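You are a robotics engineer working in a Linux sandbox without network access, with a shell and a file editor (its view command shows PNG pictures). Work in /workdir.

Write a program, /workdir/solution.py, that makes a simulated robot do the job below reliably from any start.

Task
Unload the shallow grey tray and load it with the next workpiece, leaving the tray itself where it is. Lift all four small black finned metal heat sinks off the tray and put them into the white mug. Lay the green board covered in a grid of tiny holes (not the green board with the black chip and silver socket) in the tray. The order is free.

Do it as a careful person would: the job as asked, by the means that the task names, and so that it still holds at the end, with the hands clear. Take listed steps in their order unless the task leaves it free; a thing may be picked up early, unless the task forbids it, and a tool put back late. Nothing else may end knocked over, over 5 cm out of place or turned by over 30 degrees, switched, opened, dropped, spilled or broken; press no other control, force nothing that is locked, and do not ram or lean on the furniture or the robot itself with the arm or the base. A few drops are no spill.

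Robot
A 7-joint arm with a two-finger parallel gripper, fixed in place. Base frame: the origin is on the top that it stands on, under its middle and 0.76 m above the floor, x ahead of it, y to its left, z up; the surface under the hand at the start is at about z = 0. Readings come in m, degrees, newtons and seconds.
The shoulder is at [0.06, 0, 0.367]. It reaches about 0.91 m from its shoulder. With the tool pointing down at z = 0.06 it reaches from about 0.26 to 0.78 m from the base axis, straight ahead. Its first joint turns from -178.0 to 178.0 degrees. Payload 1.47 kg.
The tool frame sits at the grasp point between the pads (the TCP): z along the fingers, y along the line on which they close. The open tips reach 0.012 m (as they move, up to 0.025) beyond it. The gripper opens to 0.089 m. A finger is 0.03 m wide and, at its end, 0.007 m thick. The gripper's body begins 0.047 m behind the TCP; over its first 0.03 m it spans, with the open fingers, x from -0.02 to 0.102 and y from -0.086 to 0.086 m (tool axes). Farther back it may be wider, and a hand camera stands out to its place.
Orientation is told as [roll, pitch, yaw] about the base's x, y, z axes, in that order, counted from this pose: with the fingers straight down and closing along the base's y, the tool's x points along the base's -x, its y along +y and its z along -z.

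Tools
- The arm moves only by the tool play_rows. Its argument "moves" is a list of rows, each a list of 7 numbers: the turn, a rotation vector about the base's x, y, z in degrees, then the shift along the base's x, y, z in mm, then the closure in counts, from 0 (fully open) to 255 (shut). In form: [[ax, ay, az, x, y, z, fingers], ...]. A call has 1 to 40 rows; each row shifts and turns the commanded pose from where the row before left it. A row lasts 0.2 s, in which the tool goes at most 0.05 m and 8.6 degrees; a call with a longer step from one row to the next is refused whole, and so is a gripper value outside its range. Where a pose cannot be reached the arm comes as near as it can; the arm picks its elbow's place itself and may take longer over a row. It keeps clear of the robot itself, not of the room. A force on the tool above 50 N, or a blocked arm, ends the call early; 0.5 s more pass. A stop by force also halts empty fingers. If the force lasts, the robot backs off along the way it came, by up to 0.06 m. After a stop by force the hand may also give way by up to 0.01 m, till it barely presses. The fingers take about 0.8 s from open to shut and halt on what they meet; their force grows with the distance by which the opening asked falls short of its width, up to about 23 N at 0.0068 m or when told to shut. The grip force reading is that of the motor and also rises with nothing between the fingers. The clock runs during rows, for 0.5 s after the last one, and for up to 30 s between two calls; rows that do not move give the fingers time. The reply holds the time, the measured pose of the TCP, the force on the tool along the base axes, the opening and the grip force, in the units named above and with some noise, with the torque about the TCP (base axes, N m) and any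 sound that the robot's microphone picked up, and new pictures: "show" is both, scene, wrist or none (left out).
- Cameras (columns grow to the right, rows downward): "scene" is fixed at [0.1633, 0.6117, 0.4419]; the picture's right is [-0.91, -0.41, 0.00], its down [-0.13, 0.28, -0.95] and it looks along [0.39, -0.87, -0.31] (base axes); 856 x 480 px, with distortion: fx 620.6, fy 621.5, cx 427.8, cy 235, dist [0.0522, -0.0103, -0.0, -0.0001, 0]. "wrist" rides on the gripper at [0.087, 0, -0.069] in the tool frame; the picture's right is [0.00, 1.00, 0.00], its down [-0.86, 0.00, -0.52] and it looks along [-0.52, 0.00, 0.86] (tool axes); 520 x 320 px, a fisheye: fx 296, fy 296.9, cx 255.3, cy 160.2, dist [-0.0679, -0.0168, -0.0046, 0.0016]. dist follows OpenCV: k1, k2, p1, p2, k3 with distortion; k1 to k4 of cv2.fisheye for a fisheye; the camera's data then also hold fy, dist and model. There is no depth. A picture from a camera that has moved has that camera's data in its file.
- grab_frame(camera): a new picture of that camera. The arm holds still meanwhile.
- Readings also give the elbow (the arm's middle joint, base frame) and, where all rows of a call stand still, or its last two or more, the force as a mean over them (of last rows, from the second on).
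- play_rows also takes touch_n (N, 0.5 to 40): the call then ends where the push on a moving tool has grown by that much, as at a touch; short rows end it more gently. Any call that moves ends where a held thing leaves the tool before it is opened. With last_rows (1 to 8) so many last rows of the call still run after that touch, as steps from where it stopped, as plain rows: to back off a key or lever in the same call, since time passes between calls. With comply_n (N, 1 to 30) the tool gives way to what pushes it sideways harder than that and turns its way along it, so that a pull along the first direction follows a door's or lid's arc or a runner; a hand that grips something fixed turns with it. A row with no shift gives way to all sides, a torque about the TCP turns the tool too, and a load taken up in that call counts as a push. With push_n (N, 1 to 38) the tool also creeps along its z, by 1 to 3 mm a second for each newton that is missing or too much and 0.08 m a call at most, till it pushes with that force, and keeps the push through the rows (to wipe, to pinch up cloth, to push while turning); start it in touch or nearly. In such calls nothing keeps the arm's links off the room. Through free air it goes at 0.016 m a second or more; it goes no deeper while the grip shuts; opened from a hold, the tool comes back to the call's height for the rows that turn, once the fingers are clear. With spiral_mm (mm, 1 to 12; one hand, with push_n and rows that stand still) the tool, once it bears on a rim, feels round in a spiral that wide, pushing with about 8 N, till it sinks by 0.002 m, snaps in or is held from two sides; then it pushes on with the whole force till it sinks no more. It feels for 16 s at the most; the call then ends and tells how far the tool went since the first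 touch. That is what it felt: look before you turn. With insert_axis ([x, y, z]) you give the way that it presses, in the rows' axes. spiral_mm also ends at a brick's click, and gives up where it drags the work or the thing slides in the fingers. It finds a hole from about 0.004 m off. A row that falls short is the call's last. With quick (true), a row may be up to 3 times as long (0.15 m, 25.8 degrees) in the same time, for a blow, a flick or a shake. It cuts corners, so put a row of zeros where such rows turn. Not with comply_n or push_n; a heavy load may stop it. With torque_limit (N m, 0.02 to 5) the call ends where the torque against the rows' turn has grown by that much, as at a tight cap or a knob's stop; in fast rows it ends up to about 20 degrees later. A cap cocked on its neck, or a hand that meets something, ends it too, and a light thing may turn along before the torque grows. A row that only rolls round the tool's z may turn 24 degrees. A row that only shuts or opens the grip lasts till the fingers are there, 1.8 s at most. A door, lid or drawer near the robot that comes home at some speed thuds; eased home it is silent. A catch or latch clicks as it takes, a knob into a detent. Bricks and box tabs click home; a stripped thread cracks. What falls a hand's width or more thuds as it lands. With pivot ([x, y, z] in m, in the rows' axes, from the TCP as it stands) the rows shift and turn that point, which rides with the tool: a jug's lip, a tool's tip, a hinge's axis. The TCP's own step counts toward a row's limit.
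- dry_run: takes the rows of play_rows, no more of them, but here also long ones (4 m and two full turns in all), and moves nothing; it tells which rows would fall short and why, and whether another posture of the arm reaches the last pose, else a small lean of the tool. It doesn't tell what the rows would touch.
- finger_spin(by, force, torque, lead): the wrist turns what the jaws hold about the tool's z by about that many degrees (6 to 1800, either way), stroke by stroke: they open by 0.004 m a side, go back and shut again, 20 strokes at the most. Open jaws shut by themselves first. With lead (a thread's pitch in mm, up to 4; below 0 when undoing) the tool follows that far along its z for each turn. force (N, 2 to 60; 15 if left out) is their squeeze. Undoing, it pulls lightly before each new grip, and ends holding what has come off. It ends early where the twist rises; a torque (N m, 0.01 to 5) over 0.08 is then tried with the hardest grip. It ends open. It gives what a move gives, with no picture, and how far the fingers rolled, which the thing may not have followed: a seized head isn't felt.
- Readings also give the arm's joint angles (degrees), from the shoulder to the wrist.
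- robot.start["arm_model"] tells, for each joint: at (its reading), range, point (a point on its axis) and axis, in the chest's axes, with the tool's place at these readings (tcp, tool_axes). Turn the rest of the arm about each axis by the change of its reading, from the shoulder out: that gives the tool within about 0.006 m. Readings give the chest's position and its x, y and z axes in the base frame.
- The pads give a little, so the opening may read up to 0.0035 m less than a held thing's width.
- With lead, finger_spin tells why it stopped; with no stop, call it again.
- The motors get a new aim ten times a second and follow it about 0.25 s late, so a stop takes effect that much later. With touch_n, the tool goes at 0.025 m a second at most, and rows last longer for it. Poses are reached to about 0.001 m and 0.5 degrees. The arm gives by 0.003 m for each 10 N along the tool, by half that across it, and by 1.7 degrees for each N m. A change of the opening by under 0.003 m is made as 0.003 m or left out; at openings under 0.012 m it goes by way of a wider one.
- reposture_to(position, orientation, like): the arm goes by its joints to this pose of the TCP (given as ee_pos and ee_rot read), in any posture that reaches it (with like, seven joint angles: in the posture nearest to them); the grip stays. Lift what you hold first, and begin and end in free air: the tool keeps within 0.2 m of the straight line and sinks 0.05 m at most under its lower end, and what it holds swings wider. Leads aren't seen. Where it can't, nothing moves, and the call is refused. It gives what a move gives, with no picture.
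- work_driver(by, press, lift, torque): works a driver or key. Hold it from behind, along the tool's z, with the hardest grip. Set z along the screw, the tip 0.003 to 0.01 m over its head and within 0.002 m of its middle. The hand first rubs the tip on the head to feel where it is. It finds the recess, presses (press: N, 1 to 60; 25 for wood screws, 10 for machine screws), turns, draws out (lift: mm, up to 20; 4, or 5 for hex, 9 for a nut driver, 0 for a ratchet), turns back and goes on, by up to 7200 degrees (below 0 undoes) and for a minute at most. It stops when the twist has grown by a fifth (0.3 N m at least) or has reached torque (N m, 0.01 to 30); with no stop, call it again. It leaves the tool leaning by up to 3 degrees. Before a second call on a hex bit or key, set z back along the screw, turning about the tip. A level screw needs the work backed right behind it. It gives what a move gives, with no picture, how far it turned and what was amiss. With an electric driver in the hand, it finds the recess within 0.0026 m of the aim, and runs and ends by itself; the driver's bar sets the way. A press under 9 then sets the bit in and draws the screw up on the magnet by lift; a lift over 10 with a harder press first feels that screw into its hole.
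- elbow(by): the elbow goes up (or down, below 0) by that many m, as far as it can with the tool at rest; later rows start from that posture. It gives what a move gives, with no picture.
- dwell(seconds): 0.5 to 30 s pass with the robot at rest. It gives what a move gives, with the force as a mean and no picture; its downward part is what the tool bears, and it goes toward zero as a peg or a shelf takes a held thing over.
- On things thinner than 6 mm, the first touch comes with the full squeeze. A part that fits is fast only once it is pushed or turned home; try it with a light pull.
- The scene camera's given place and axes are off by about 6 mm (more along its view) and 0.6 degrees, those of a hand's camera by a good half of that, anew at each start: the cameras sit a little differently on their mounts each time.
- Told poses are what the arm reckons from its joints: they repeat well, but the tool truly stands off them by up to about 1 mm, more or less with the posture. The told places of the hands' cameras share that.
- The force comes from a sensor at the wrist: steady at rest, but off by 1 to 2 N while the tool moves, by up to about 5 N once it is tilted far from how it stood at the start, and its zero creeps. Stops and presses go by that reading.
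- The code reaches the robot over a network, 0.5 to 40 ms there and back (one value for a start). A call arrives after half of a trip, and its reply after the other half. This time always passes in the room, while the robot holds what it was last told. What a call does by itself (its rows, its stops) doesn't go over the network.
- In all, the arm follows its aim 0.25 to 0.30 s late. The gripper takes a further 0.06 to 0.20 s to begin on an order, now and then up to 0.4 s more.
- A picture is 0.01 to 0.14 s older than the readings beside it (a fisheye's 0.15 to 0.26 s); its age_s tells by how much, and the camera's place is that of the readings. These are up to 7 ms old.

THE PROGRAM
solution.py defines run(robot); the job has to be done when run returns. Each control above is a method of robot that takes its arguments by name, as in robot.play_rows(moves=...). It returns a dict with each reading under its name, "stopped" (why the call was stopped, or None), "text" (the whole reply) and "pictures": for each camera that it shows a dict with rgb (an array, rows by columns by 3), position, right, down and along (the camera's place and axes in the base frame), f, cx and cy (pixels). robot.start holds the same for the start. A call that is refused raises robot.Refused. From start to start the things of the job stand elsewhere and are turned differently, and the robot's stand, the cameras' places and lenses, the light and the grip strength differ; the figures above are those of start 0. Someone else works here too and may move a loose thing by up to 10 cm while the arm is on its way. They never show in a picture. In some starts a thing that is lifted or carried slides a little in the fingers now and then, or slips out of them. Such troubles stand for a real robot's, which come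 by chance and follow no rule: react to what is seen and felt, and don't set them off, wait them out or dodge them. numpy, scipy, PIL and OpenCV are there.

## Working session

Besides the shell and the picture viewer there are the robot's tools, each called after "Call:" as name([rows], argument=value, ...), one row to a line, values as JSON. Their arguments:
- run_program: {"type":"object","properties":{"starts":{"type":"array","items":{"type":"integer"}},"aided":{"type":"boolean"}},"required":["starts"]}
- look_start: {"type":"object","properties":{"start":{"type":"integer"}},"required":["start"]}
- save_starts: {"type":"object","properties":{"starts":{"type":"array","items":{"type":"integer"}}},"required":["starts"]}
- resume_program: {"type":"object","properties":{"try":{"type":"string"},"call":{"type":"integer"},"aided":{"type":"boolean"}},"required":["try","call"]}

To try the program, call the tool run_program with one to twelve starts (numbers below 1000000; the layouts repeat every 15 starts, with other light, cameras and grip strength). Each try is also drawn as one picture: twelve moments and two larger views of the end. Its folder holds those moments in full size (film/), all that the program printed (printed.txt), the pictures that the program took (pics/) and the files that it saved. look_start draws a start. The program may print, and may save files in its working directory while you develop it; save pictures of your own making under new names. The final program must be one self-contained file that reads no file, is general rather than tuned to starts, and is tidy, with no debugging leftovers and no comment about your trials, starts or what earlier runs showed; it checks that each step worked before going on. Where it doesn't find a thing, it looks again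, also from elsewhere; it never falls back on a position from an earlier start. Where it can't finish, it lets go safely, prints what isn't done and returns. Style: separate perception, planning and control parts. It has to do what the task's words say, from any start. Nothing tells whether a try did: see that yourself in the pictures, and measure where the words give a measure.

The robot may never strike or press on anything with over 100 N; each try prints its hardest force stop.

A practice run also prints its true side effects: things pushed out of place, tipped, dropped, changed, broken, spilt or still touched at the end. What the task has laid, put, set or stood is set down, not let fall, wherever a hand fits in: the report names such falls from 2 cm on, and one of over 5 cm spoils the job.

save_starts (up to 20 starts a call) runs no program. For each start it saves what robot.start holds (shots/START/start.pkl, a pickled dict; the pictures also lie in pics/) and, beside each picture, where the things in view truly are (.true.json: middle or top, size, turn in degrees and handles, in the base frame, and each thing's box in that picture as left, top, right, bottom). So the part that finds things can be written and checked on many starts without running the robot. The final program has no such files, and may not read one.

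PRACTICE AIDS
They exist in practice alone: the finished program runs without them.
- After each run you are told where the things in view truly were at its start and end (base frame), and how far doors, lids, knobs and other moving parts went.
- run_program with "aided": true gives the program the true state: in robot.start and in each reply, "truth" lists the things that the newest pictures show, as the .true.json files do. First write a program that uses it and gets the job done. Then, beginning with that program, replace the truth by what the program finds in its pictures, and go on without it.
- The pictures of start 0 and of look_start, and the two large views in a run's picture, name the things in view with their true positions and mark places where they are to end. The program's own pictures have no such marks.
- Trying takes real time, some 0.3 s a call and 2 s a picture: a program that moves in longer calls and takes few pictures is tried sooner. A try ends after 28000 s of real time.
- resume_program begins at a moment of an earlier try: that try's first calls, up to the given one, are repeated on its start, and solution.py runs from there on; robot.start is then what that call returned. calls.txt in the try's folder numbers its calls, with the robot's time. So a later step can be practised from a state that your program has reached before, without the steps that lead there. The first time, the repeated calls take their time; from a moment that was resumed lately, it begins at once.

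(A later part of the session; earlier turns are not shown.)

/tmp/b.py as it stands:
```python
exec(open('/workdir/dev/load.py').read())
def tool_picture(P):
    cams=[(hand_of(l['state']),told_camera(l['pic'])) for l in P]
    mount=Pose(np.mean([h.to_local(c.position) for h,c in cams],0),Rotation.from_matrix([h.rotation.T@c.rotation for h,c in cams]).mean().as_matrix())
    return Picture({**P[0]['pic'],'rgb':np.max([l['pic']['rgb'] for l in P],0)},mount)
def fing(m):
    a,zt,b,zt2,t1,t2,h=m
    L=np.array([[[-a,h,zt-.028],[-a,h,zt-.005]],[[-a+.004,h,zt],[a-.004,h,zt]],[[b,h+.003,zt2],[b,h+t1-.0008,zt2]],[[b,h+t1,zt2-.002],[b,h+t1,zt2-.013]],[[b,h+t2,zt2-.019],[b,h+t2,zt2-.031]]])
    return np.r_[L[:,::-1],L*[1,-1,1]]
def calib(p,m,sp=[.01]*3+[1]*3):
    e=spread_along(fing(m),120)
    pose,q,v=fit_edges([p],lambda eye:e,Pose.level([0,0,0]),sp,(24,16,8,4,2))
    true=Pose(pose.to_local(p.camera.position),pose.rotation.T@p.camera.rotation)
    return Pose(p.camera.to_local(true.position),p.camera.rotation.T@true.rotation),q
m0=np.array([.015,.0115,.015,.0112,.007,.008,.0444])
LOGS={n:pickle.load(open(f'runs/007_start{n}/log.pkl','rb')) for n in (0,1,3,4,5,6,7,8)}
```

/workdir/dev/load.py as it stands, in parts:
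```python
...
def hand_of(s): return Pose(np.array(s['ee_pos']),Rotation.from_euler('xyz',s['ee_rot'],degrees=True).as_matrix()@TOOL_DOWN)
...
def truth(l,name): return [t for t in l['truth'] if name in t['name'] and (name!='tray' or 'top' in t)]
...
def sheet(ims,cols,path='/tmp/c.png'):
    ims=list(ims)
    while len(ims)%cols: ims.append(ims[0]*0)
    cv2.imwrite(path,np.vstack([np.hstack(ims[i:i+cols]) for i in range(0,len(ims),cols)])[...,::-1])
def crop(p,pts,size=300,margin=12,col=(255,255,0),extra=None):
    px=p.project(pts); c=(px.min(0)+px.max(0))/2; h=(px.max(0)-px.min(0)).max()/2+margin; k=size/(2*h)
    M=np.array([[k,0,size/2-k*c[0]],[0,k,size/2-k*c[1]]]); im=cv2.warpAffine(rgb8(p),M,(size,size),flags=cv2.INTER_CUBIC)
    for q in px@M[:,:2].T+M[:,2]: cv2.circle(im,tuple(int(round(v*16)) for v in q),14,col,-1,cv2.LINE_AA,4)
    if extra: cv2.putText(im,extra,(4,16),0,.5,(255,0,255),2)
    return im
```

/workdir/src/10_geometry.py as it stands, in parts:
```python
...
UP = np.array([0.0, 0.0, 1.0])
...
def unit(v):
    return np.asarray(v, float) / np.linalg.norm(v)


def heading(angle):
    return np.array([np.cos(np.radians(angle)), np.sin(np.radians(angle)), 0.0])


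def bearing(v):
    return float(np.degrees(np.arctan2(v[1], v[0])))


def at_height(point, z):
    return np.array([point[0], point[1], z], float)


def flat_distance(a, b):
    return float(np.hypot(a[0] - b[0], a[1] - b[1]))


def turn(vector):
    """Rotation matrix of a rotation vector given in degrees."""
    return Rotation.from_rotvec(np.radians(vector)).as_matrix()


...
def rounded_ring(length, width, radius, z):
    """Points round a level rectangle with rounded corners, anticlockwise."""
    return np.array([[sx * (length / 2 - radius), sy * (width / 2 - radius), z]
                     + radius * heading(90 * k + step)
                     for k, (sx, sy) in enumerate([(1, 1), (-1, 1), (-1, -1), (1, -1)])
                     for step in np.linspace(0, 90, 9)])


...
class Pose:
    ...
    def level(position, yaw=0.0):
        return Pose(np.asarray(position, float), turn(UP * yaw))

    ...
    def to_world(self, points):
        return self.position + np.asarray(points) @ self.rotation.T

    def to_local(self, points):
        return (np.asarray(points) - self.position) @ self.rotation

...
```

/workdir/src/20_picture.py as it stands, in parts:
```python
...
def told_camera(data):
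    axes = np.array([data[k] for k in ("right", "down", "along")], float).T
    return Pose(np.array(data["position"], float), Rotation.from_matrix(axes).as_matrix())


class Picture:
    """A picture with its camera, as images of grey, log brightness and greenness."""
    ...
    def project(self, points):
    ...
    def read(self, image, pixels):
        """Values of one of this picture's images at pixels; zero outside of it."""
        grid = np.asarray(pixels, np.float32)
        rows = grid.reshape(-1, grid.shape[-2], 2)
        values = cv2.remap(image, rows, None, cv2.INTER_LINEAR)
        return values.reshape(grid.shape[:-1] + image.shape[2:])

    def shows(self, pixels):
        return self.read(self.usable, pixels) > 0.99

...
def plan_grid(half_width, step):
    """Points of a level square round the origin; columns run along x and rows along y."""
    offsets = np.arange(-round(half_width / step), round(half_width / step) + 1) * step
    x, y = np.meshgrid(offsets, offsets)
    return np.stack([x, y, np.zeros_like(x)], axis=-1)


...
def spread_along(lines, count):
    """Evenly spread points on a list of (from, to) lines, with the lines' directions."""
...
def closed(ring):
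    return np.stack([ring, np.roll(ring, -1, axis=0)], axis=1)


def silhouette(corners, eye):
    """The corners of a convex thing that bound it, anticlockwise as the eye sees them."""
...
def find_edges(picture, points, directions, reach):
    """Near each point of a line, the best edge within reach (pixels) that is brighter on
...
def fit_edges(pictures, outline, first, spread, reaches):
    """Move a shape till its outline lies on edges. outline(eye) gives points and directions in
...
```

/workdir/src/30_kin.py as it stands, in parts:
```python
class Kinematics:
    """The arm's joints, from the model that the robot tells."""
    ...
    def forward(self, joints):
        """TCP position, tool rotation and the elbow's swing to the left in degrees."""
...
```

```bash
cd /workdir && cat > /tmp/a.py <<'E'
exec(open('/tmp/b.py').read())
GT=pickle.load(open('/tmp/GT.pkl','rb'))
PI={n:tool_picture(L[:4]) for n,L in LOGS.items()}; NOM={n:p.camera for n,p in PI.items()}
X={}
for n,p in PI.items():
    e,q=calib(p,m0,[.01]*3+[0]*3); X[n]=np.r_[e.position*1000,0,0,0]
def pts(m):
    L=fing(m); t=np.linspace(0,1,10)[None,:,None]; return (L[:,:1]*(1-t)+L[:,1:]*t).reshape(-1,3),np.repeat(np.array([unit(l[1]-l[0]) for l in L]),10,0)
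def setc(n,x): PI[n].camera=Pose(NOM[n].to_world(x[:3]/1000),NOM[n].rotation@turn(x[3:6]))
v=np.r_[m0*1000,np.concatenate([X[n] for n in PI])]
for reach in (4,3,2,2):
    M={}
    for k,n in enumerate(PI): setc(n,v[7+6*k:13+6*k]); M[n]=find_edges(PI[n],*pts(v[:7]/1000),reach)
    def g(v,split=False):
        out=[];pr=[]
        for k,n in enumerate(PI):
            x=v[7+6*k:13+6*k]; setc(n,x); f,nn,c=M[n]
            out.append(np.clip(c/.3,0,1)*np.sum((PI[n].project(pts(v[:7]/1000)[0])-f)*nn,1))
            pr.append((x-GT[n][:6])*[0,1,1,8,8,8]*1.)
        if split: return np.array(out),np.array(pr)
        return np.r_[np.concatenate(out),np.concatenate(pr),(v[:7]-m0*1000)*[.3,.3,.3,.3,.3,.3,3]]
    v=least_squares(g,v,loss='soft_l1',f_scale=.5).x
print(v[:7]); o,pr=g(v,True); print(np.median(abs(o)),o.reshape(8,10,10).mean(2)); 
for k,n in enumerate(PI): print(n,v[7+6*k:13+6*k],GT[n][:6])
E
python /tmp/a.py
```

```text
[14.383  9.648 14.404 10.481  8.132  9.187 44.418]
0.1489208464095717 [[-0.062  0.093 -0.008 -0.427  0.588 -0.208 -0.014 -0.024 -0.153 -0.024]
 [-0.178  0.211 -0.151 -0.616  1.17  -0.161 -0.013 -0.017 -0.2    0.056]
 [ 0.07   0.102 -0.08   0.137  0.023 -0.027  0.012 -0.02   0.225 -0.269]
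 [ 0.15  -0.059  0.076 -0.214  0.251  0.194  0.037 -0.087 -0.035  0.157]
 [ 0.042  0.13  -0.071  0.588 -0.288  0.165  0.001  0.002  0.308 -0.149]
 [-0.192 -0.081  0.099  0.092 -0.24  -0.176 -0.195  0.044  0.167 -0.508]
 [-0.006 -0.03   0.084 -0.037  0.068 -0.082 -0.335  0.114 -0.11  -0.201]
 [ 0.141 -0.176  0.036  0.147 -0.107  0.127  0.069 -0.031  0.104  0.059]]
0 [-1.713  1.448  3.483 -0.268 -0.121 -0.469] [-2.465  1.64   3.158 -0.232 -0.062 -0.411]
1 [-3.061  2.567  7.089 -0.272 -0.054 -0.095] [-3.285  2.481  7.301 -0.172 -0.015 -0.066]
3 [-0.352  2.763 -8.182 -0.143  0.051  0.18 ] [-1.003  2.256 -7.963 -0.144  0.07   0.183]
4 [-0.046  0.383  3.727 -0.156 -0.022  0.026] [-0.532 -0.059  3.366 -0.125 -0.008  0.121]
5 [ 2.098  1.143 -8.503  0.018  0.359  0.143] [ 1.297  1.342 -8.444 -0.03   0.357  0.147]
6 [-0.657 -0.423 -5.06   0.146 -0.077  0.319] [-0.888 -0.664 -5.072  0.127 -0.052  0.368]
7 [ 0.02  -1.343  2.328 -0.194  0.684 -0.223] [-2.186 -0.844  2.159 -0.211  0.778  0.107]
8 [  1.33    3.181 -11.025  -0.124   0.295   0.108] [  0.912   3.746 -10.873  -0.148   0.284   0.085]
```

```bash
cd /workdir && sed -i 's/,\[\[b,h+t2,zt2-.019\],\[b,h+t2,zt2-.031\]\]\])/])/' /tmp/b.py && sed -i 's/o.reshape(8,10,10)/o.reshape(8,8,10)/' /tmp/a.py && python /tmp/a.py
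```

```text
[14.509  9.752 16.365  8.303  6.644  8.    44.467]
0.10889454068880175 [[-0.161 -0.008  0.101 -0.062 -0.198 -0.015 -0.092 -0.144]
 [-0.358  0.145 -0.1    0.012 -0.138 -0.01  -0.026 -0.084]
 [ 0.053  0.025 -0.058  0.057  0.062 -0.039  0.033  0.022]
 [ 0.075 -0.08   0.044  0.033  0.139  0.063 -0.101  0.128]
 [ 0.143  0.173 -0.083  0.22   0.231  0.04  -0.034  0.189]
 [-0.201 -0.041  0.075 -0.136 -0.098 -0.155  0.021 -0.179]
 [-0.084 -0.022  0.05   0.014 -0.016 -0.242  0.059 -0.225]
 [ 0.176 -0.188  0.016  0.019  0.149 -0.036  0.047  0.073]]
0 [-1.862  1.541  3.532 -0.239 -0.078 -0.505] [-2.465  1.64   3.158 -0.232 -0.062 -0.411]
1 [-3.155  2.774  7.123 -0.185 -0.02  -0.076] [-3.285  2.481  7.301 -0.172 -0.015 -0.066]
3 [-0.394  2.679 -8.138 -0.157  0.068  0.202] [-1.003  2.256 -7.963 -0.144  0.07   0.183]
4 [-0.091  0.499  3.783 -0.129 -0.013  0.014] [-0.532 -0.059  3.366 -0.125 -0.008  0.121]
5 [ 2.121  0.999 -8.544 -0.014  0.348  0.132] [ 1.297  1.342 -8.444 -0.03   0.357  0.147]
6 [-0.689 -0.492 -5.056  0.11  -0.067  0.326] [-0.888 -0.664 -5.072  0.127 -0.052  0.368]
7 [-0.105 -1.338  2.304 -0.204  0.729 -0.23 ] [-2.186 -0.844  2.159 -0.211  0.778  0.107]
8 [  1.364   3.105 -10.947  -0.133   0.283   0.114] [  0.912   3.746 -10.873  -0.148   0.284   0.085]
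```

```bash
cd /workdir && cat > /tmp/a.py <<'E'
exec(open('/tmp/b.py').read())
for n in (0,3,4):
    K=Kinematics(pickle.load(open(f'shots/{n}/start.pkl','rb')))
    print(n,K.limits.tolist())
    for i,l in enumerate(LOGS[n]):
        if l['cam']=='wrist' and (i<12 or i>18):
            q=np.array(l['state']['joint angles']); print(i,l['tag'],np.round(q).astype(int),round(K.forward(q)[2]),np.round(l['state']['elbow'],2),np.round(l['state']['ee_pos'],2))
E
python /tmp/a.py
```

```text
0 [[-175.0, 175.0], [-116.0, 118.0], [-175.0, 175.0], [-3.0, 181.0], [-175.0, 175.0], [-95.0, 178.0], [-175.0, 175.0]]
0 survey [ -70   -9   53  140   37   59 -131] 8 [0.09 0.03 0.66] [ 0.43 -0.02  0.23]
1 survey [-41  16  40 123 -19  30  12] -11 [ 0.17 -0.05  0.64] [ 0.6  -0.01  0.23]
2 survey [-32  23  24 108 -12  51  78] -9 [ 0.2  -0.06  0.62] [ 0.59 -0.1   0.22]
3 survey [-69   9  58 130  -4  46 -99] -8 [ 0.13 -0.05  0.65] [ 0.5  -0.08  0.22]
4 tray [ -79   10   67  146   18   36 -117] -9 [ 0.12 -0.06  0.65] [ 0.43 -0.02  0.15]
6 hover [-48  10  52 149 -17  26 -71] -8 [ 0.14 -0.03  0.65] [0.43 0.04 0.13]
7 overmug [-62  20  43 130 -22  37 -94] -13 [ 0.15 -0.1   0.63] [ 0.49 -0.15  0.16]
8 tray [ -79   10   67  146   18   36 -117] -9 [ 0.12 -0.06  0.65] [ 0.43 -0.02  0.15]
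10 hover [ -74   16   57  138   -5   36 -131] -14 [ 0.13 -0.09  0.64] [ 0.46 -0.08  0.16]
11 tray [ -77    9   65  146   19   36 -118] -8 [ 0.12 -0.06  0.65] [ 0.43 -0.02  0.15]
19 hover [ -69   18   51  137   -6   35 -134] -14 [ 0.14 -0.1   0.64] [ 0.46 -0.1   0.14]
20 tray [ -72    8   60  146   22   37 -120] -7 [ 0.12 -0.05  0.65] [ 0.43 -0.02  0.15]
22 hover [ -68   18   49  136   -8   35 -137] -14 [ 0.14 -0.1   0.63] [ 0.47 -0.11  0.15]
23 tray [ -70    8   59  146   23   36 -121] -6 [ 0.12 -0.05  0.65] [ 0.43 -0.02  0.15]
25 hover [ -67   18   48  136   -7   35 -139] -13 [ 0.14 -0.1   0.63] [ 0.47 -0.11  0.14]
26 board [ -4  41   1 105 -12  -1  10] -1 [ 0.29 -0.02  0.56] [ 0.75 -0.02  0.16]
27 board [  1  50  -3 101 -11  -6  13] 2 [0.32 0.   0.52] [0.75 0.   0.1 ]
28 pre [-15  66  29  50 -28  69 -90] -26 [ 0.34 -0.05  0.44] [ 0.77 -0.02  0.15]
29 pre [-14  72  27  47 -29  64 -90] -26 [ 0.35 -0.05  0.41] [ 0.77 -0.02  0.09]
30 held [-14  68  27  49 -28  68 -91] -25 [ 0.35 -0.05  0.43] [ 0.77 -0.02  0.13]
31 held [-48   6  45 154 -11  22 -84] -4 [ 0.13 -0.03  0.65] [ 0.41 -0.01  0.12]
32 done [ -57    5   45  146   26   38 -123] -4 [ 0.13 -0.03  0.66] [ 0.43 -0.02  0.15]
3 [[-175.0, 175.0], [-116.0, 118.0], [-175.0, 175.0], [-3.0, 181.0], [-175.0, 175.0], [-95.0, 178.0], [-175.0, 175.0]]
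0 survey [ -73  -15  107  128   46   62 -129] 15 [0.08 0.1  0.65] [0.36 0.32 0.23]
1 survey [-74 -52 108 102  63  55 -32] 50 [0.04 0.25 0.53] [0.46 0.46 0.23]
2 survey [-90 -62 104  87  61  79  44] 61 [0.11 0.27 0.49] [0.51 0.4  0.22]
3 survey [ -86  -32  119  111   39   60 -120] 29 [0.09 0.18 0.6 ] [0.45 0.35 0.22]
4 tray [ -85  -24  124  130   54   52 -135] 20 [0.09 0.15 0.62] [0.35 0.33 0.15]
6 hover [ -64  -32  121  131   44   40 -110] 27 [0.02 0.18 0.6 ] [0.31 0.37 0.13]
7 overmug [-114  -48  127   99   45   57 -139] 36 [0.2  0.2  0.54] [0.59 0.23 0.15]
8 tray [ -88  -22  128  131   52   50 -133] 17 [0.1  0.14 0.63] [0.35 0.33 0.15]
10 hover [ -71  -29  123  133   41   38 -113] 24 [0.05 0.17 0.61] [0.33 0.34 0.13]
11 overmug [-116  -46  130   99   42   56 -137] 33 [0.2  0.19 0.55] [0.59 0.23 0.15]
19 overmug [-120  -44  135   99   38   54 -135] 30 [0.21 0.18 0.55] [0.6  0.23 0.15]
20 tray [ -99  -18  139  132   46   47 -130] 12 [0.11 0.12 0.63] [0.35 0.32 0.15]
22 board [-103  -61  140   79   72   25  -43] 35 [0.15 0.26 0.47] [0.58 0.55 0.16]
23 board [-104  -69  143   74   75   21  -43] 35 [0.16 0.27 0.43] [0.57 0.57 0.1 ]
24 pre [-114  -61  146   68   45   44 -121] 29 [0.2  0.24 0.47] [0.58 0.53 0.14]
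25 pre [-117  -72  148   58   46   43 -119] 31 [0.22 0.25 0.42] [0.59 0.55 0.08]
26 held [-114  -65  145   65   47   44 -121] 31 [0.2  0.25 0.45] [0.58 0.54 0.12]
27 held [ -76  -22  128  139   35   32 -111] 17 [0.07 0.15 0.63] [0.33 0.31 0.12]
28 done [ -91  -20  131  132   50   49 -132] 15 [0.1  0.13 0.63] [0.35 0.33 0.15]
4 [[-175.0, 175.0], [-116.0, 118.0], [-175.0, 175.0], [-3.0, 181.0], [-175.0, 175.0], [-95.0, 178.0], [-175.0, 175.0]]
0 survey [  45   24  -64  118   49   70 -135] 23 [0.19 0.07 0.62] [ 0.53 -0.02  0.23]
1 survey [ 49  54 -69  94  63  58 -36] 50 [0.26 0.16 0.52] [ 0.71 -0.01  0.23]
2 survey [ 32  65 -73  75  61  81  43] 61 [0.32 0.1  0.48] [ 0.69 -0.1   0.22]
3 survey [  39   37  -59  104   41   64 -126] 32 [0.24 0.09 0.59] [ 0.6  -0.08  0.22]
4 tray [  39   30  -53  122   54   58 -138] 24 [0.22 0.08 0.6 ] [ 0.53 -0.02  0.15]
6 hover [  61   36  -57  125   46   44 -117] 30 [0.19 0.15 0.59] [0.53 0.04 0.13]
7 overmug [  11   55  -50   84   45   63 -139] 39 [0.32 0.01 0.51] [ 0.63 -0.26  0.15]
8 tray [  36   28  -49  122   52   56 -137] 21 [0.22 0.07 0.61] [ 0.53 -0.02  0.15]
10 hover [  55   33  -54  126   42   42 -119] 27 [0.2  0.13 0.59] [0.53 0.01 0.13]
11 overmug [   9   53  -48   84   43   62 -138] 37 [0.32 0.   0.51] [ 0.63 -0.26  0.15]
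19 overmug [   6   51  -43   84   38   60 -136] 32 [ 0.31 -0.01  0.52] [ 0.63 -0.26  0.15]
20 tray [  28   24  -40  123   46   52 -134] 15 [0.22 0.04 0.62] [ 0.53 -0.02  0.15]
22 board [ 26  68 -43  68  69  30 -36] 39 [0.33 0.09 0.44] [ 0.85 -0.02  0.16]
23 board [ 24  75 -40  62  69  25 -34] 39 [0.34 0.09 0.4 ] [ 0.85 -0.    0.1 ]
24 pre [  18   60  -29   75   56   30 -135] 25 [0.33 0.06 0.48] [ 0.81 -0.03  0.13]
25 pre [  13   72  -28   60   54   30 -130] 26 [0.35 0.04 0.41] [ 0.84 -0.03  0.08]
26 held [  16   64  -29   70   56   30 -134] 26 [0.34 0.05 0.46] [ 0.82 -0.03  0.11]
27 held [  50   28  -50  132   38   35 -119] 21 [0.2  0.1  0.61] [ 0.5  -0.01  0.12]
28 done [  31   26  -43  122   48   54 -134] 17 [0.22 0.05 0.61] [ 0.53 -0.02  0.15]
```

```bash
cd /workdir && cat > src/22_finders.py <<'E'
# ---------------------------------------------------------------------------
# Perception: the hand camera's mount
# ---------------------------------------------------------------------------

def pad_outline():
    """The edges of the open fingers' pads that the hand camera sees against the room."""
    inner, outer, tip = FULL_OPENING / 2, FULL_OPENING / 2 + 0.0069, 0.0098
    lines = np.array([[[-0.0145, inner, tip - 0.028], [-0.0145, inner, tip - 0.005]],
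                      [[-0.0105, inner, tip], [0.0105, inner, tip]],
                      [[0.015, inner + 0.003, tip], [0.015, outer - 0.001, tip]],
                      [[0.015, outer, tip - 0.002], [0.015, outer, tip - 0.013]]])
    return spread_along(np.r_[lines[:, ::-1], lines * [1, -1, 1]], 120)


def camera_shift(frames):
    """How far the hand camera sits off its told place, in its own axes, judged by where the
    open fingers appear. frames are (picture data, hand pose) with different backgrounds."""
    cameras = [(told_camera(data), hand) for data, hand in frames]
    mount = Pose(np.mean([hand.to_local(c.position) for c, hand in cameras], axis=0),
                 Rotation.from_matrix([hand.rotation.T @ c.rotation for c, hand in cameras])
                 .mean().as_matrix())
    brightest = np.max([data["rgb"] for data, _ in frames], axis=0)
    picture = Picture({**frames[0][0], "rgb": brightest}, mount)
    pose, agreeing, _ = fit_edges([picture], lambda eye: pad_outline(), Pose.level([0, 0, 0]),
                                  [0.01, 0.01, 0.01, 0, 0, 0], (32, 24, 16, 8, 4, 2))
    return -pose.position @ mount.rotation if agreeing > 0.75 else None


# ---------------------------------------------------------------------------
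# Perception: searching a picture as if seen from above
# ---------------------------------------------------------------------------

class PlanView:
    """A level square of the room as a picture shows it."""

    def __init__(self, picture, centre, half_width, step):
        self.picture, self.step = picture, step
        self.points = centre + plan_grid(half_width, step)
        self.pixels = picture.project(self.points)
        self.shown = picture.shows(self.pixels)

    def image(self, source):
        values = self.picture.read(source, self.pixels)
        return np.where(self.shown, values, np.median(source)).astype(np.float32)

    def stencil(self, half_width, yaw):
        """The x and y of a kernel's cells in the frame of a thing turned by yaw."""
        cells = plan_grid(half_width, self.step) @ turn(UP * yaw)
        return cells[..., 0], cells[..., 1]

    def best(self, scores, yaws, count, spacing):
        """Poses at the highest peaks of the score maps, one map for each yaw."""
        scores = np.asarray(scores, np.float32)
        top = np.where(self.shown, scores.max(axis=0), -np.inf).astype(np.float32)
        size = 2 * round(spacing / self.step) + 1
        peaks = np.argwhere((top >= cv2.dilate(top, np.ones((size, size)))) & (top > 0))
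        peaks = sorted(map(tuple, peaks), key=lambda cell: -top[cell])[:count]
        return [Pose.level(self.points[r, c], yaws[scores[:, r, c].argmax()]) for r, c in peaks]


def mean_under(image, mask):
    return cv2.filter2D(image, -1, (mask / mask.sum()).astype(np.float32))


def convex_outline(corners, count):
    return lambda eye: spread_along(closed(silhouette(corners, eye)), count)


def best_fit(fits, least_agreeing, least_visible):
    good = [fit for fit in fits if fit[1] >= least_agreeing and fit[2] >= least_visible]
    return max(good, key=lambda fit: fit[1])[0] if good else None


# ---------------------------------------------------------------------------
# Perception: the tray (its origin is the middle of its underside, x is along its length)
# ---------------------------------------------------------------------------

TRAY_HALF = np.array([0.075, 0.040])
TRAY_INNER_HALF = np.array([0.068, 0.034])
TRAY_RIM, TRAY_FLOOR = 0.012, 0.0035
TRAY_OUTLINE = convex_outline(np.r_[rounded_ring(0.148, 0.078, 0.007, TRAY_RIM),
                                    rounded_ring(0.144, 0.074, 0.007, 0.0)], 100)


def tray_guesses(picture, centre, radius):
    """Dark oblongs of the tray's size with something brighter on every side."""
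    view = PlanView(picture, at_height(centre, TRAY_RIM / 2), radius, 0.004)
    light, yaws, scores = view.image(picture.light), np.arange(0, 180, 7.5), []
    for yaw in yaws:
        x, y = view.stencil(0.1, yaw)
        sides = [(sign * a - half, np.abs(b) < 0.8 * other) for sign in (1, -1)
                 for a, b, (half, other) in ((x, y, TRAY_HALF), (y, x, TRAY_HALF[::-1]))]
        scores.append(np.min([mean_under(light, beside & (np.abs(out - 0.014) < 0.007))
                              - mean_under(light, beside & (np.abs(out + 0.008) < 0.007))
                              for out, beside in sides], axis=0))
    return [Pose(at_height(p.position, 0.0), p.rotation) for p in view.best(scores, yaws, 4, 0.04)]


def tray_fits(picture, centre, radius):
    return [fit_edges([picture], TRAY_OUTLINE, guess, [0.02, 0.02, 0, 0, 0, 8], (8, 5, 3, 2))
            for guess in tray_guesses(picture, centre, radius)]


def find_tray(picture, centre, radius):
    return best_fit(tray_fits(picture, centre, radius), 0.6, 0.55)


# ---------------------------------------------------------------------------
# Perception: the mug (its origin is the middle of its foot)
# ---------------------------------------------------------------------------

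MUG_RADIUS, MUG_BORE, MUG_HEIGHT = 0.039, 0.0355, 0.095


def circle(radius, z):
    return np.array([radius * heading(angle) + z * UP for angle in range(0, 360, 6)])


def mug_outline(eye):
    """The bright body's silhouette, and the rim's near side against the shaded inside."""
    body = silhouette(np.r_[circle(MUG_RADIUS, MUG_HEIGHT), circle(MUG_RADIUS, 0.002)], eye)
    bore = closed(circle(MUG_BORE, MUG_HEIGHT))
    return spread_along(np.r_[closed(body[::-1]), bore[bore[:, 0, :2] @ eye[:2] > 0]], 140)


def mug_guesses(picture, centre, radius):
    """Places where an upright cylinder of the mug's size would be evenly white and brighter
    than what shows beside and above it."""
    view = PlanView(picture, at_height(centre, 0.0), radius, 0.005)
    away = (view.points - picture.camera.position) * [1, 1, 0]
    away /= np.maximum(np.linalg.norm(away, axis=-1, keepdims=True), 1e-6)
    across = np.cross(UP, away)

    def light(back, aside, heights=(0.02, 0.05, 0.08)):
        foot = view.points + back * away + aside * across
        return np.array([picture.read(picture.light, picture.project(foot + z * UP))
                         for z in heights])

    wall = np.concatenate([light(-0.037, 0.012 * k) for k in (-1, 0, 1)])
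    steps = [np.mean(light(-0.022, 0.032 * s) - light(0.0, 0.048 * s), axis=0) for s in (1, -1)]
    steps.append(wall.mean(axis=0) - light(0.048, 0.0, (MUG_HEIGHT + 0.008,))[0])
    score = np.mean(np.minimum(steps, 0.8), axis=0) + np.min(steps, axis=0) / 2 - wall.std(axis=0)
    view.shown = picture.shows(picture.project(view.points - MUG_RADIUS * away + 0.07 * UP))
    return view.best([score], [0.0], 10, 0.02)


def mug_fits(picture, centre, radius):
    return [fit_edges([picture], mug_outline, guess, [0.02, 0.02, 0, 0, 0, 0], (12, 6, 3, 2))
            for guess in mug_guesses(picture, centre, radius)]


def find_mug(picture, centre, radius):
    return best_fit(mug_fits(picture, centre, radius), 0.55, 0.5)


E
cat >> dev/load.py <<'E'
def shift_of(L):
    return Pose.level(camera_shift([(l['pic'],hand_of(l['state'])) for l in L[:4]]))
def mugc(m): return at_height(np.array(m['centre'])-0.019*heading(m['yaw']),0)
def old_logs(): return {n:pickle.load(open(f'/workdir/runs/007_start{n}/log.pkl','rb')) for n in (0,1,3,4,5,6,7,8)}
def start_truth(n):
    T=[]
    for c in ('scene','wrist'):
        d=json.load(open(f'/workdir/shots/{n}/pics/000_{c}.true.json')); T+=d if isinstance(d,list) else d['things']
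    return dict(truth=T)
E
cat > /tmp/a.py <<'E'
exec(open('/workdir/dev/load.py').read())
for n in range(35):
    s=pickle.load(open(f'shots/{n}/start.pkl','rb')); l=start_truth(n); d=s['pictures']['scene']; p=Picture(d,told_camera(d))
    tc=truth(l,'tray')[0]['top']; mc=mugc(truth(l,'mug')[0])
    t0=time.time(); F=tray_fits(p,[0,0,0],.85); t1=time.time(); M=mug_fits(p,tc,.5)
    f=lambda F,c:' '.join(f"{flat_distance(a.position,c)*1000:.0f}:{q:.2f}/{v:.1f}" for a,q,v in F)
    print(n,'T',f(F,tc),'| M',f(sorted(M,key=lambda m:-m[1])[:4],mc),[i for i,m in enumerate(M) if flat_distance(m[0].position,mc)<.03],round(t1-t0,1),round(time.time()-t1,1))
E
python /tmp/a.py
```

```text
0 T 12:0.79/1.0 363:0.31/1.0 163:0.45/1.0 113:0.39/1.0 | M 24:0.56/1.0 341:0.47/1.0 381:0.29/1.0 205:0.25/1.0 [0] 1.3 0.3
1 T 12:0.91/1.0 368:0.39/1.0 166:0.43/1.0 113:0.46/1.0 | M 12:0.57/1.0 346:0.50/1.0 31:0.32/1.0 205:0.24/1.0 [0] 1.2 0.3
2 T 19:0.85/1.0 110:0.28/1.0 885:0.21/1.0 630:0.44/1.0 | M 31:0.50/1.0 372:0.44/1.0 410:0.25/1.0 434:0.24/1.0 [] 1.2 0.3
3 T 7:0.92/1.0 189:0.16/0.7 368:0.12/0.8 353:0.24/1.0 | M 14:0.83/1.0 14:0.82/1.0 502:0.30/0.6 274:0.23/1.0 [0, 2] 1.2 0.3
4 T 9:0.79/1.0 141:0.50/1.0 172:0.38/1.0 632:0.42/1.0 | M 20:0.87/1.0 20:0.87/1.0 348:0.41/1.0 221:0.27/1.0 [0, 1] 1.2 0.3
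5 T 6:0.78/1.0 370:0.32/1.0 371:0.32/1.0 185:0.52/1.0 | M 15:0.83/1.0 15:0.82/1.0 15:0.81/1.0 167:0.26/1.0 [0, 1, 2] 1.3 0.3
6 T 20:0.48/1.0 201:0.41/1.0 588:0.23/1.0 156:0.39/1.0 | M 40:0.71/1.0 49:0.61/1.0 367:0.49/1.0 242:0.22/1.0 [] 1.3 0.3
7 T 11:0.84/1.0 207:0.07/1.0 359:0.24/1.0 851:0.30/1.0 | M 17:0.70/1.0 17:0.69/1.0 79:0.27/1.0 480:0.20/0.7 [2, 3] 1.3 0.3
8 T 6:0.85/1.0 185:0.47/1.0 504:0.21/0.8 530:0.35/0.8 | M 14:0.81/1.0 374:0.48/1.0 370:0.44/1.0 259:0.24/1.0 [0] 1.3 0.3
9 T 16:0.77/1.0 347:0.32/1.0 120:0.34/1.0 858:0.26/1.0 | M 23:0.75/1.0 327:0.41/1.0 71:0.27/1.0 163:0.19/1.0 [0] 1.3 0.3
10 T 0:0.86/1.0 565:0.16/0.6 764:0.34/1.0 474:0.29/0.8 | M 10:0.60/1.0 10:0.60/1.0 107:0.37/1.0 370:0.35/1.0 [0, 1] 1.3 0.3
11 T 10:0.74/1.0 359:0.29/1.0 117:0.29/1.0 176:0.49/1.0 | M 14:0.86/1.0 14:0.86/1.0 298:0.27/1.0 212:0.27/1.0 [0, 1] 1.3 0.3
12 T 17:0.58/1.0 592:0.20/1.0 435:0.04/0.8 121:0.32/1.0 | M 14:0.81/1.0 14:0.80/1.0 68:0.31/1.0 140:0.29/1.0 [0, 1] 1.3 0.3
13 T 27:0.68/1.0 87:0.29/1.0 598:0.45/0.8 27:0.24/1.0 | M 38:0.61/1.0 7:0.35/1.0 377:0.31/1.0 378:0.28/1.0 [0] 1.2 0.3
14 T 6:0.83/1.0 177:0.42/1.0 112:0.28/1.0 618:0.49/0.9 | M 10:0.88/1.0 249:0.32/1.0 377:0.30/1.0 377:0.29/1.0 [0] 1.2 0.3
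15 T 4:0.83/1.0 413:0.46/1.0 178:0.31/1.0 220:0.35/1.0 | M 11:0.60/1.0 348:0.50/1.0 356:0.46/1.0 393:0.31/1.0 [0] 1.2 0.3
16 T 8:0.80/1.0 381:0.42/1.0 123:0.40/1.0 190:0.47/1.0 | M 19:0.88/1.0 19:0.87/1.0 182:0.32/1.0 225:0.29/1.0 [0, 1] 1.3 0.3
17 T 6:0.91/1.0 201:0.49/0.7 647:0.46/1.0 318:0.25/1.0 | M 9:0.72/1.0 9:0.72/1.0 75:0.31/1.0 487:0.23/0.7 [1, 4] 1.3 0.3
18 T 8:0.88/1.0 187:0.36/1.0 420:0.23/1.0 369:0.54/1.0 | M 17:0.91/1.0 17:0.88/1.0 184:0.24/1.0 341:0.22/1.0 [0, 1] 1.3 0.3
19 T 16:0.26/1.0 26:0.28/1.0 721:0.40/1.0 293:0.16/1.0 | M 21:0.63/1.0 21:0.61/1.0 21:0.60/1.0 275:0.34/1.0 [0, 1, 2] 1.2 0.3
20 T 13:0.85/1.0 1173:0.25/1.0 340:0.32/1.0 118:0.37/1.0 | M 23:0.83/1.0 23:0.83/1.0 23:0.82/1.0 147:0.28/1.0 [0, 1, 2] 1.2 0.3
21 T 686:0.36/1.0 14:0.76/1.0 122:0.51/1.0 155:0.40/1.0 | M 3:0.86/1.0 3:0.86/1.0 5:0.54/1.0 395:0.44/1.0 [0, 1, 2] 1.2 0.3
22 T 4:0.97/1.0 347:0.23/1.0 90:0.27/1.0 691:0.50/1.0 | M 3:0.78/1.0 676:0.35/1.0 65:0.29/1.0 459:0.29/1.0 [0] 1.2 0.3
23 T 16:0.61/1.0 193:0.46/1.0 129:0.32/1.0 614:0.14/0.8 | M 32:0.92/1.0 32:0.92/1.0 32:0.92/1.0 369:0.50/1.0 [] 1.2 0.3
24 T 26:0.20/1.0 362:0.30/1.0 190:0.12/0.6 395:0.44/1.0 | M 42:0.59/1.0 42:0.58/1.0 42:0.58/1.0 278:0.26/1.0 [] 1.2 0.3
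25 T 8:0.86/1.0 558:0.30/1.0 181:0.43/1.0 113:0.34/1.0 | M 9:0.76/1.0 350:0.45/1.0 191:0.26/1.0 295:0.26/1.0 [0] 1.2 0.3
26 T 8:0.95/1.0 351:0.31/1.0 613:0.38/1.0 324:0.43/1.0 | M 10:0.64/1.0 63:0.37/1.0 84:0.30/1.0 695:0.24/0.9 [6] 1.2 0.2
27 T 13:0.58/1.0 197:0.47/1.0 512:0.22/0.8 847:0.17/1.0 | M 26:0.84/1.0 26:0.84/1.0 385:0.51/1.0 385:0.51/1.0 [0, 1] 1.2 0.3
28 T 5:0.97/1.0 997:0.31/1.0 82:0.32/1.0 1087:0.52/1.0 | M 6:0.68/1.0 6:0.68/1.0 6:0.68/1.0 739:0.29/1.0 [2, 4, 7] 1.2 0.3
29 T 19:0.89/1.0 1070:0.35/1.0 204:0.11/0.9 1550:0.64/1.0 | M 22:0.69/1.0 22:0.69/1.0 69:0.28/1.0 483:0.21/0.7 [1, 2] 1.2 0.3
30 T 38:0.33/1.0 202:0.36/1.0 435:0.28/1.0 376:0.22/1.0 | M 41:0.65/1.0 41:0.64/1.0 423:0.42/1.0 240:0.27/1.0 [] 1.2 0.3
31 T 11:0.91/1.0 346:0.22/1.0 678:0.38/1.0 187:0.10/0.8 | M 14:0.76/1.0 14:0.75/1.0 60:0.32/1.0 196:0.27/1.0 [0, 1] 1.2 0.3
32 T 15:0.94/1.0 994:0.34/1.0 608:0.30/1.0 1083:0.47/1.0 | M 20:0.63/1.0 53:0.34/1.0 718:0.26/1.0 94:0.26/1.0 [5] 1.2 0.3
33 T 16:0.26/1.0 361:0.35/1.0 38:0.33/1.0 251:0.39/1.0 | M 5:0.78/1.0 5:0.76/1.0 757:0.30/0.7 85:0.28/1.0 [0, 1] 1.2 0.3
34 T 7:0.79/1.0 192:0.25/0.8 617:0.25/1.0 1231:0.45/1.0 | M 28:0.60/1.0 28:0.59/1.0 100:0.30/1.0 436:0.20/0.8 [2, 4] 1.2 0.3
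```

```bash
cd /workdir && cat > /tmp/a.py <<'E'
exec(open('/workdir/dev/load.py').read())
ob=PlanView.best
def nb(self,scores,yaws,count,spacing):
    global SC
    r=ob(self,scores,yaws,count,spacing); top=np.max(scores,0); o=self.points[0,0]
    SC=[top[round((p.position[1]-o[1])/self.step),round((p.position[0]-o[0])/self.step)] for p in r]; return r
PlanView.best=nb
ims=[]
for n in range(35):
    s=pickle.load(open(f'shots/{n}/start.pkl','rb')); l=start_truth(n); d=s['pictures']['scene']; p=Picture(d,told_camera(d))
    tc=truth(l,'tray')[0]['top']; mc=mugc(truth(l,'mug')[0])
    G=tray_guesses(p,[0,0,0],.85); F=[fit_edges([p],TRAY_OUTLINE,g,[.02,.02,.01,0,0,8],(12,8,5,3,2)) for g in G]
    print(n,' '.join(f"{flat_distance(a.position,tc)*1000:.0f}:{s:.2f}+{q:.2f}" for (a,q,v),s in zip(F,SC)))
    if n in (6,19,21,24,30,33,29,12):
        a=min(F,key=lambda f:flat_distance(f[0].position,tc))[0]; ims.append(crop(p,a.to_world(TRAY_OUTLINE(a.to_local(p.camera.position))[0]),400,30,extra=str(n)))
sheet(ims,4)
E
python /tmp/a.py
```

```text
0 10:0.70+0.80 382:0.50+0.41 294:0.49+0.59 165:0.48+0.43
1 14:0.76+0.94 351:0.48+0.29 288:0.47+0.56 111:0.46+0.47
2 23:0.73+0.81 103:0.41+0.35 1404:0.28+0.29 736:0.24+0.58
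3 6:0.66+0.94 174:0.44+0.55 427:0.44+0.35 375:0.40+0.23
4 7:0.48+0.81 132:0.45+0.44 311:0.39+0.79 635:0.39+0.43
5 15:0.53+0.83 484:0.47+0.29 451:0.37+0.36 223:0.33+0.51
6 12:0.71+0.93 249:0.44+0.57 509:0.42+0.36 173:0.39+0.40
7 11:0.89+0.85 193:0.44+0.40 363:0.40+0.31 857:0.38+0.34
8 6:0.62+0.90 280:0.56+0.53 547:0.45+0.23 730:0.34+0.35
9 6:0.70+0.91 359:0.51+0.28 127:0.42+0.36 609:0.36+0.59
10 1:0.56+0.87 472:0.36+0.27 634:0.35+0.39 491:0.35+0.33
11 27:0.53+0.90 501:0.44+0.34 87:0.37+0.50 283:0.37+0.64
12 12:0.71+0.93 371:0.36+0.26 438:0.35+0.05 153:0.35+0.34
13 36:0.65+0.74 80:0.43+0.34 610:0.39+0.49 125:0.31+0.22
14 9:0.66+0.78 220:0.44+0.51 122:0.38+0.32 621:0.38+0.48
15 7:0.73+0.81 459:0.61+0.39 290:0.51+0.67 266:0.41+0.37
16 11:0.69+0.92 379:0.50+0.39 144:0.42+0.37 255:0.39+0.60
17 6:0.74+0.88 211:0.43+0.49 895:0.34+0.46 313:0.31+0.23
18 5:0.64+0.85 297:0.48+0.50 584:0.45+0.56 353:0.44+0.55
19 94:0.47+0.26 62:0.39+0.27 427:0.39+0.32 242:0.38+0.40
20 17:0.68+0.96 1926:0.42+0.56 340:0.39+0.29 199:0.36+0.46
21 793:0.53+0.38 27:0.50+0.90 133:0.36+0.50 227:0.33+0.67
22 4:1.02+0.96 330:0.54+0.31 83:0.46+0.28 699:0.45+0.48
23 15:0.57+0.80 280:0.40+0.63 225:0.39+0.37 618:0.39+0.17
24 107:0.73+0.32 364:0.42+0.27 130:0.38+0.22 401:0.28+0.50
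25 8:0.68+0.87 406:0.48+0.18 240:0.43+0.58 152:0.34+0.48
26 7:0.91+0.94 337:0.54+0.30 927:0.44+0.65 407:0.44+0.50
27 7:0.68+0.91 282:0.51+0.63 592:0.36+0.30 848:0.27+0.25
28 6:0.86+0.97 1298:0.50+0.38 69:0.40+0.37 1619:0.37+0.64
29 20:0.99+0.92 1642:0.43+0.52 154:0.41+0.41 1440:0.37+0.58
30 44:0.74+0.30 304:0.47+0.51 586:0.45+0.48 631:0.38+0.40
31 12:0.72+0.90 355:0.48+0.31 696:0.46+0.42 184:0.45+0.11
32 3:0.90+0.95 1225:0.52+0.37 496:0.43+0.34 1064:0.34+0.50
33 16:0.52+0.33 425:0.38+0.38 88:0.38+0.29 274:0.31+0.39
34 11:0.77+0.90 181:0.45+0.25 611:0.34+0.24 1089:0.34+0.49
```

View /tmp/c.png

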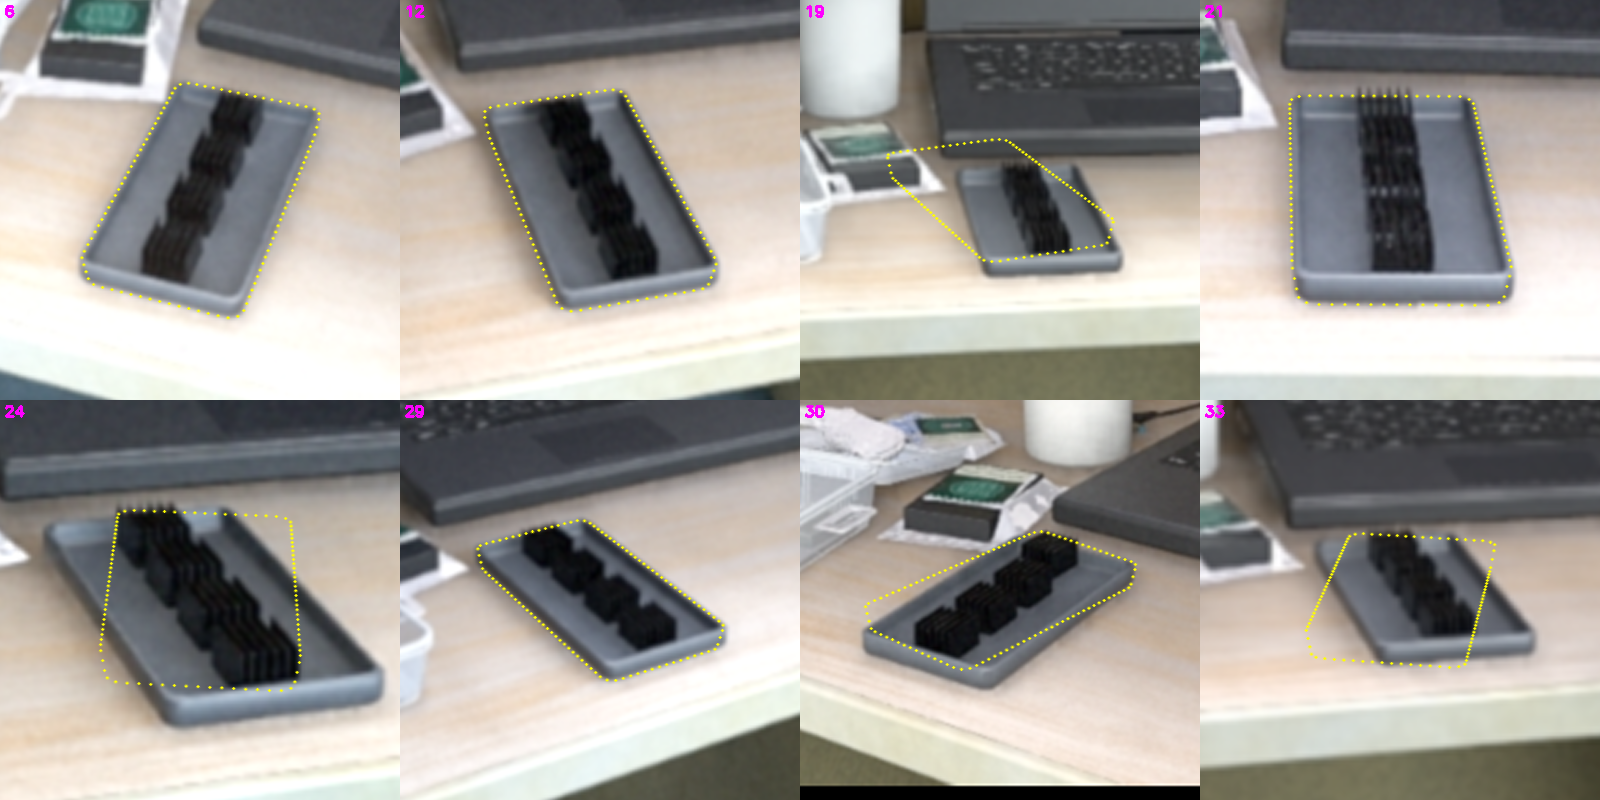

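```bash
cd /workdir && sed -i 's/light, yaws, scores = view.image(picture.light), np.arange(0, 180, 7.5), \[\]/light, yaws, scores = view.image(np.log(np.maximum(picture.grey, 0.25))), np.arange(0, 180, 7.5), []/' src/22_finders.py && sed -i 's/\[.02,.02,.01,0,0,8\],(12,8,5,3,2)/[.01,.01,.003,0,0,8],(12,8,5,3,2)/' /tmp/a.py && python /tmp/a.py
```

```text
0 295:0.42+0.59 7:0.39+0.27 380:0.29+0.41 320:0.28+0.49
1 14:0.56+0.95 286:0.42+0.55 378:0.39+0.39 437:0.28+0.64
2 22:0.52+0.82 302:0.41+0.55 327:0.24+0.44 886:0.19+0.29
3 6:0.49+0.93 375:0.36+0.26 144:0.29+0.11 152:0.28+0.35
4 13:0.33+0.87 312:0.29+0.79 634:0.29+0.44 327:0.25+0.54
5 92:0.39+0.32 487:0.38+0.29 224:0.33+0.51 394:0.30+0.42
6 12:0.61+0.92 249:0.40+0.55 515:0.27+0.35 748:0.24+0.39
7 11:0.44+0.85 211:0.37+0.40 854:0.35+0.36 352:0.32+0.31
8 6:0.59+0.91 280:0.50+0.50 331:0.29+0.55 547:0.22+0.23
9 6:0.51+0.92 405:0.40+0.28 261:0.33+0.69 1003:0.32+0.34
10 1:0.41+0.87 309:0.32+0.31 116:0.28+0.40 759:0.22+0.30
11 502:0.42+0.31 286:0.39+0.67 3:0.35+0.34 270:0.31+0.37
12 12:0.62+0.93 324:0.25+0.26 1028:0.25+0.40 1795:0.24+0.61
13 274:0.41+0.54 28:0.35+0.24 1275:0.32+0.46 868:0.29+0.54
14 220:0.44+0.51 9:0.41+0.76 1034:0.32+0.34 252:0.31+0.32
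15 6:0.42+0.83 300:0.41+0.66 448:0.29+0.35 338:0.24+0.36
16 504:0.43+0.31 11:0.43+0.92 256:0.40+0.60 244:0.30+0.37
17 6:0.38+0.89 311:0.29+0.28 339:0.23+0.24 1490:0.22+0.75
18 5:0.63+0.85 297:0.49+0.51 584:0.44+0.57 358:0.42+0.58
19 21:0.32+0.87 1162:0.31+0.42 345:0.27+0.28 352:0.25+0.33
20 16:0.42+0.96 371:0.34+0.35 997:0.29+0.35 525:0.26+0.61
21 226:0.31+0.69 29:0.30+0.96 340:0.24+0.29 128:0.23+0.50
22 4:0.73+0.95 1157:0.37+0.66 692:0.34+0.48 1009:0.33+0.51
23 278:0.42+0.61 16:0.32+0.80 458:0.27+0.32 224:0.23+0.36
24 11:0.44+0.79 357:0.36+0.26 149:0.29+0.13 400:0.28+0.50
25 8:0.50+0.87 240:0.37+0.58 1524:0.28+0.40 1637:0.25+0.58
26 7:0.71+0.94 1095:0.34+0.51 2849:0.33+0.61 336:0.31+0.30
27 7:0.57+0.91 282:0.46+0.64 382:0.26+0.48 149:0.19+0.33
28 4:0.51+0.97 995:0.44+0.30 1084:0.36+0.49 1221:0.34+0.46
29 20:0.55+0.92 1075:0.43+0.40 1296:0.31+0.37 1695:0.30+0.47
30 595:0.43+0.48 5:0.42+0.89 306:0.41+0.50 345:0.33+0.31
31 12:0.57+0.90 334:0.32+0.28 1261:0.30+0.31 193:0.30+0.19
32 2:0.64+0.96 992:0.48+0.33 1440:0.35+0.45 1080:0.33+0.38
33 8:0.35+0.89 366:0.34+0.28 1082:0.30+0.55 338:0.27+0.36
34 11:0.51+0.90 192:0.32+0.44 1080:0.29+0.41 1152:0.29+0.35
```

```bash
cd /workdir && cat > /tmp/a.py <<'E'
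exec(open('/workdir/dev/load.py').read())
for n in range(35):
    s=pickle.load(open(f'shots/{n}/start.pkl','rb')); l=start_truth(n); tc=np.array(truth(l,'tray')[0]['top'])
    c=np.array(s['pictures']['scene']['position']); al=s['pictures']['scene']['along']
    R=turn(-UP*(45 if tc[1]>.1 else 0))
    print(n,'az',round(bearing(s['ee_pos'])-bearing(tc)),'r',round(flat_distance(s['ee_pos'],[0,0]),2),'rel',R@(s['ee_pos']-tc),np.round(s['ee_rot']),'j7',s['joint angles'][6],'cam',R@(c-tc),round(bearing(R@al)))
E
python /tmp/a.py
```

```text
0 az -4 r 0.67 rel [ 0.233 -0.048  0.275] [0. 0. 0.] j7 172.9 cam [-0.267  0.622  0.439] -66
1 az 20 r 0.53 rel [0.019 0.181 0.388] [0. 0. 0.] j7 -109.4 cam [-0.299  0.637  0.446] -64
2 az -3 r 0.67 rel [ 0.133 -0.038  0.275] [0. 0. 0.] j7 172.3 cam [-0.237  0.642  0.409] -68
3 az 14 r 0.36 rel [-0.125  0.093  0.368] [ 0.  0. -0.] j7 -115.8 cam [0.276 0.689 0.392] -106
4 az -34 r 0.32 rel [-0.27  -0.176  0.283] [-0.  0.  0.] j7 133.3 cam [0.072 1.043 0.522] -91
5 az 41 r 0.46 rel [-0.129  0.304  0.304] [0. 0. 0.] j7 -87.6 cam [-0.043  0.802  0.34 ] -84
6 az 12 r 0.39 rel [-0.145  0.084  0.411] [0. 0. 0.] j7 -151.3 cam [-0.187  0.618  0.542] -71
7 az -2 r 0.42 rel [-0.06  -0.015  0.311] [-0.  0.  0.] j7 -134.3 cam [0.394 0.644 0.39 ] -115
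8 az -3 r 0.67 rel [ 0.134 -0.038  0.275] [ 0. -0.  0.] j7 172.3 cam [-0.271  0.613  0.457] -65
9 az 9 r 0.42 rel [-0.065  0.069  0.342] [-0.  0.  0.] j7 -121.9 cam [0.088 0.676 0.5  ] -93
10 az -18 r 0.37 rel [-0.186 -0.112  0.408] [ 0.  0. -0.] j7 152.6 cam [0.165 0.711 0.339] -98
11 az -7 r 0.65 rel [ 0.166 -0.085  0.275] [0. 0. 0.] j7 -136.5 cam [-0.187  1.009  0.508] -77
12 az 19 r 0.38 rel [-0.171  0.126  0.345] [0. 0. 0.] j7 -143.3 cam [0.221 0.658 0.551] -104
13 az 29 r 0.46 rel [-0.12   0.224  0.378] [ 0.  0. -0.] j7 -125.2 cam [-0.107  0.738  0.399] -79
14 az 8 r 0.45 rel [-0.088  0.06   0.337] [-0.  0.  0.] j7 -161.2 cam [-0.052  0.686  0.436] -83
15 az -4 r 0.66 rel [ 0.232 -0.049  0.275] [0. 0. 0.] j7 172.9 cam [-0.203  0.644  0.449] -71
16 az 7 r 0.48 rel [-0.002  0.059  0.342] [0. 0. 0.] j7 -123.7 cam [-0.104  0.985  0.635] -81
17 az -29 r 0.32 rel [-0.254 -0.152  0.343] [ 0.  0. -0.] j7 136.0 cam [0.32  0.678 0.357] -109
18 az -2 r 0.53 rel [ 0.053 -0.022  0.385] [0. 0. 0.] j7 -133.5 cam [-0.405  0.56   0.367] -55
19 az -2 r 0.46 rel [-0.067 -0.011  0.359] [0. 0. 0.] j7 132.3 cam [0.16  1.056 0.413] -95
20 az 23 r 0.5 rel [-0.02   0.196  0.337] [ 0.  0. -0.] j7 -106.2 cam [0.223 1.032 0.631] -99
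21 az 5 r 0.39 rel [-0.139  0.037  0.412] [0. 0. 0.] j7 -157.8 cam [0.049 0.712 0.366] -90
22 az -26 r 0.39 rel [-0.131 -0.17   0.352] [ 0. -0.  0.] j7 -149.4 cam [0.565 0.493 0.533] -134
23 az 22 r 0.39 rel [-0.165  0.153  0.413] [ 0. -0. -0.] j7 -141.1 cam [-0.119  0.71   0.392] -78
24 az -4 r 0.53 rel [ 0.052 -0.038  0.338] [0. 0. 0.] j7 -135.2 cam [0.265 0.694 0.349] -105
25 az -30 r 0.32 rel [-0.255 -0.154  0.402] [ 0.  0. -0.] j7 134.7 cam [0.024 0.671 0.515] -89
26 az 39 r 0.49 rel [-0.095  0.307  0.389] [0. 0. 0.] j7 -90.2 cam [0.561 0.627 0.48 ] -132
27 az -20 r 0.46 rel [-0.099 -0.16   0.382] [0. 0. 0.] j7 150.4 cam [-0.267  0.615  0.458] -66
28 az 37 r 0.48 rel [-0.141  0.289  0.375] [0. 0. 0.] j7 -140.3 cam [0.596 0.983 0.629] -120
29 az 23 r 0.42 rel [-0.141  0.164  0.309] [ 0.  0. -0.] j7 -144.5 cam [0.432 0.643 0.436] -118
30 az 7 r 0.46 rel [0.031 0.053 0.338] [ 0.  0. -0.] j7 -161.9 cam [-0.385  0.581  0.336] -56
31 az 0 r 0.53 rel [0.055 0.    0.4  ] [0. 0. 0.] j7 -130.9 cam [0.29  0.639 0.521] -109
32 az 19 r 0.4 rel [-0.154  0.133  0.392] [ 0.  0. -0.] j7 -145.5 cam [0.612 0.881 0.633] -121
33 az 21 r 0.41 rel [-0.096  0.149  0.335] [ 0. -0.  0.] j7 -108.6 cam [0.289 1.065 0.413] -102
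34 az -8 r 0.46 rel [-0.073 -0.063  0.404] [0. 0. 0.] j7 134.6 cam [0.327 0.656 0.436] -111
```

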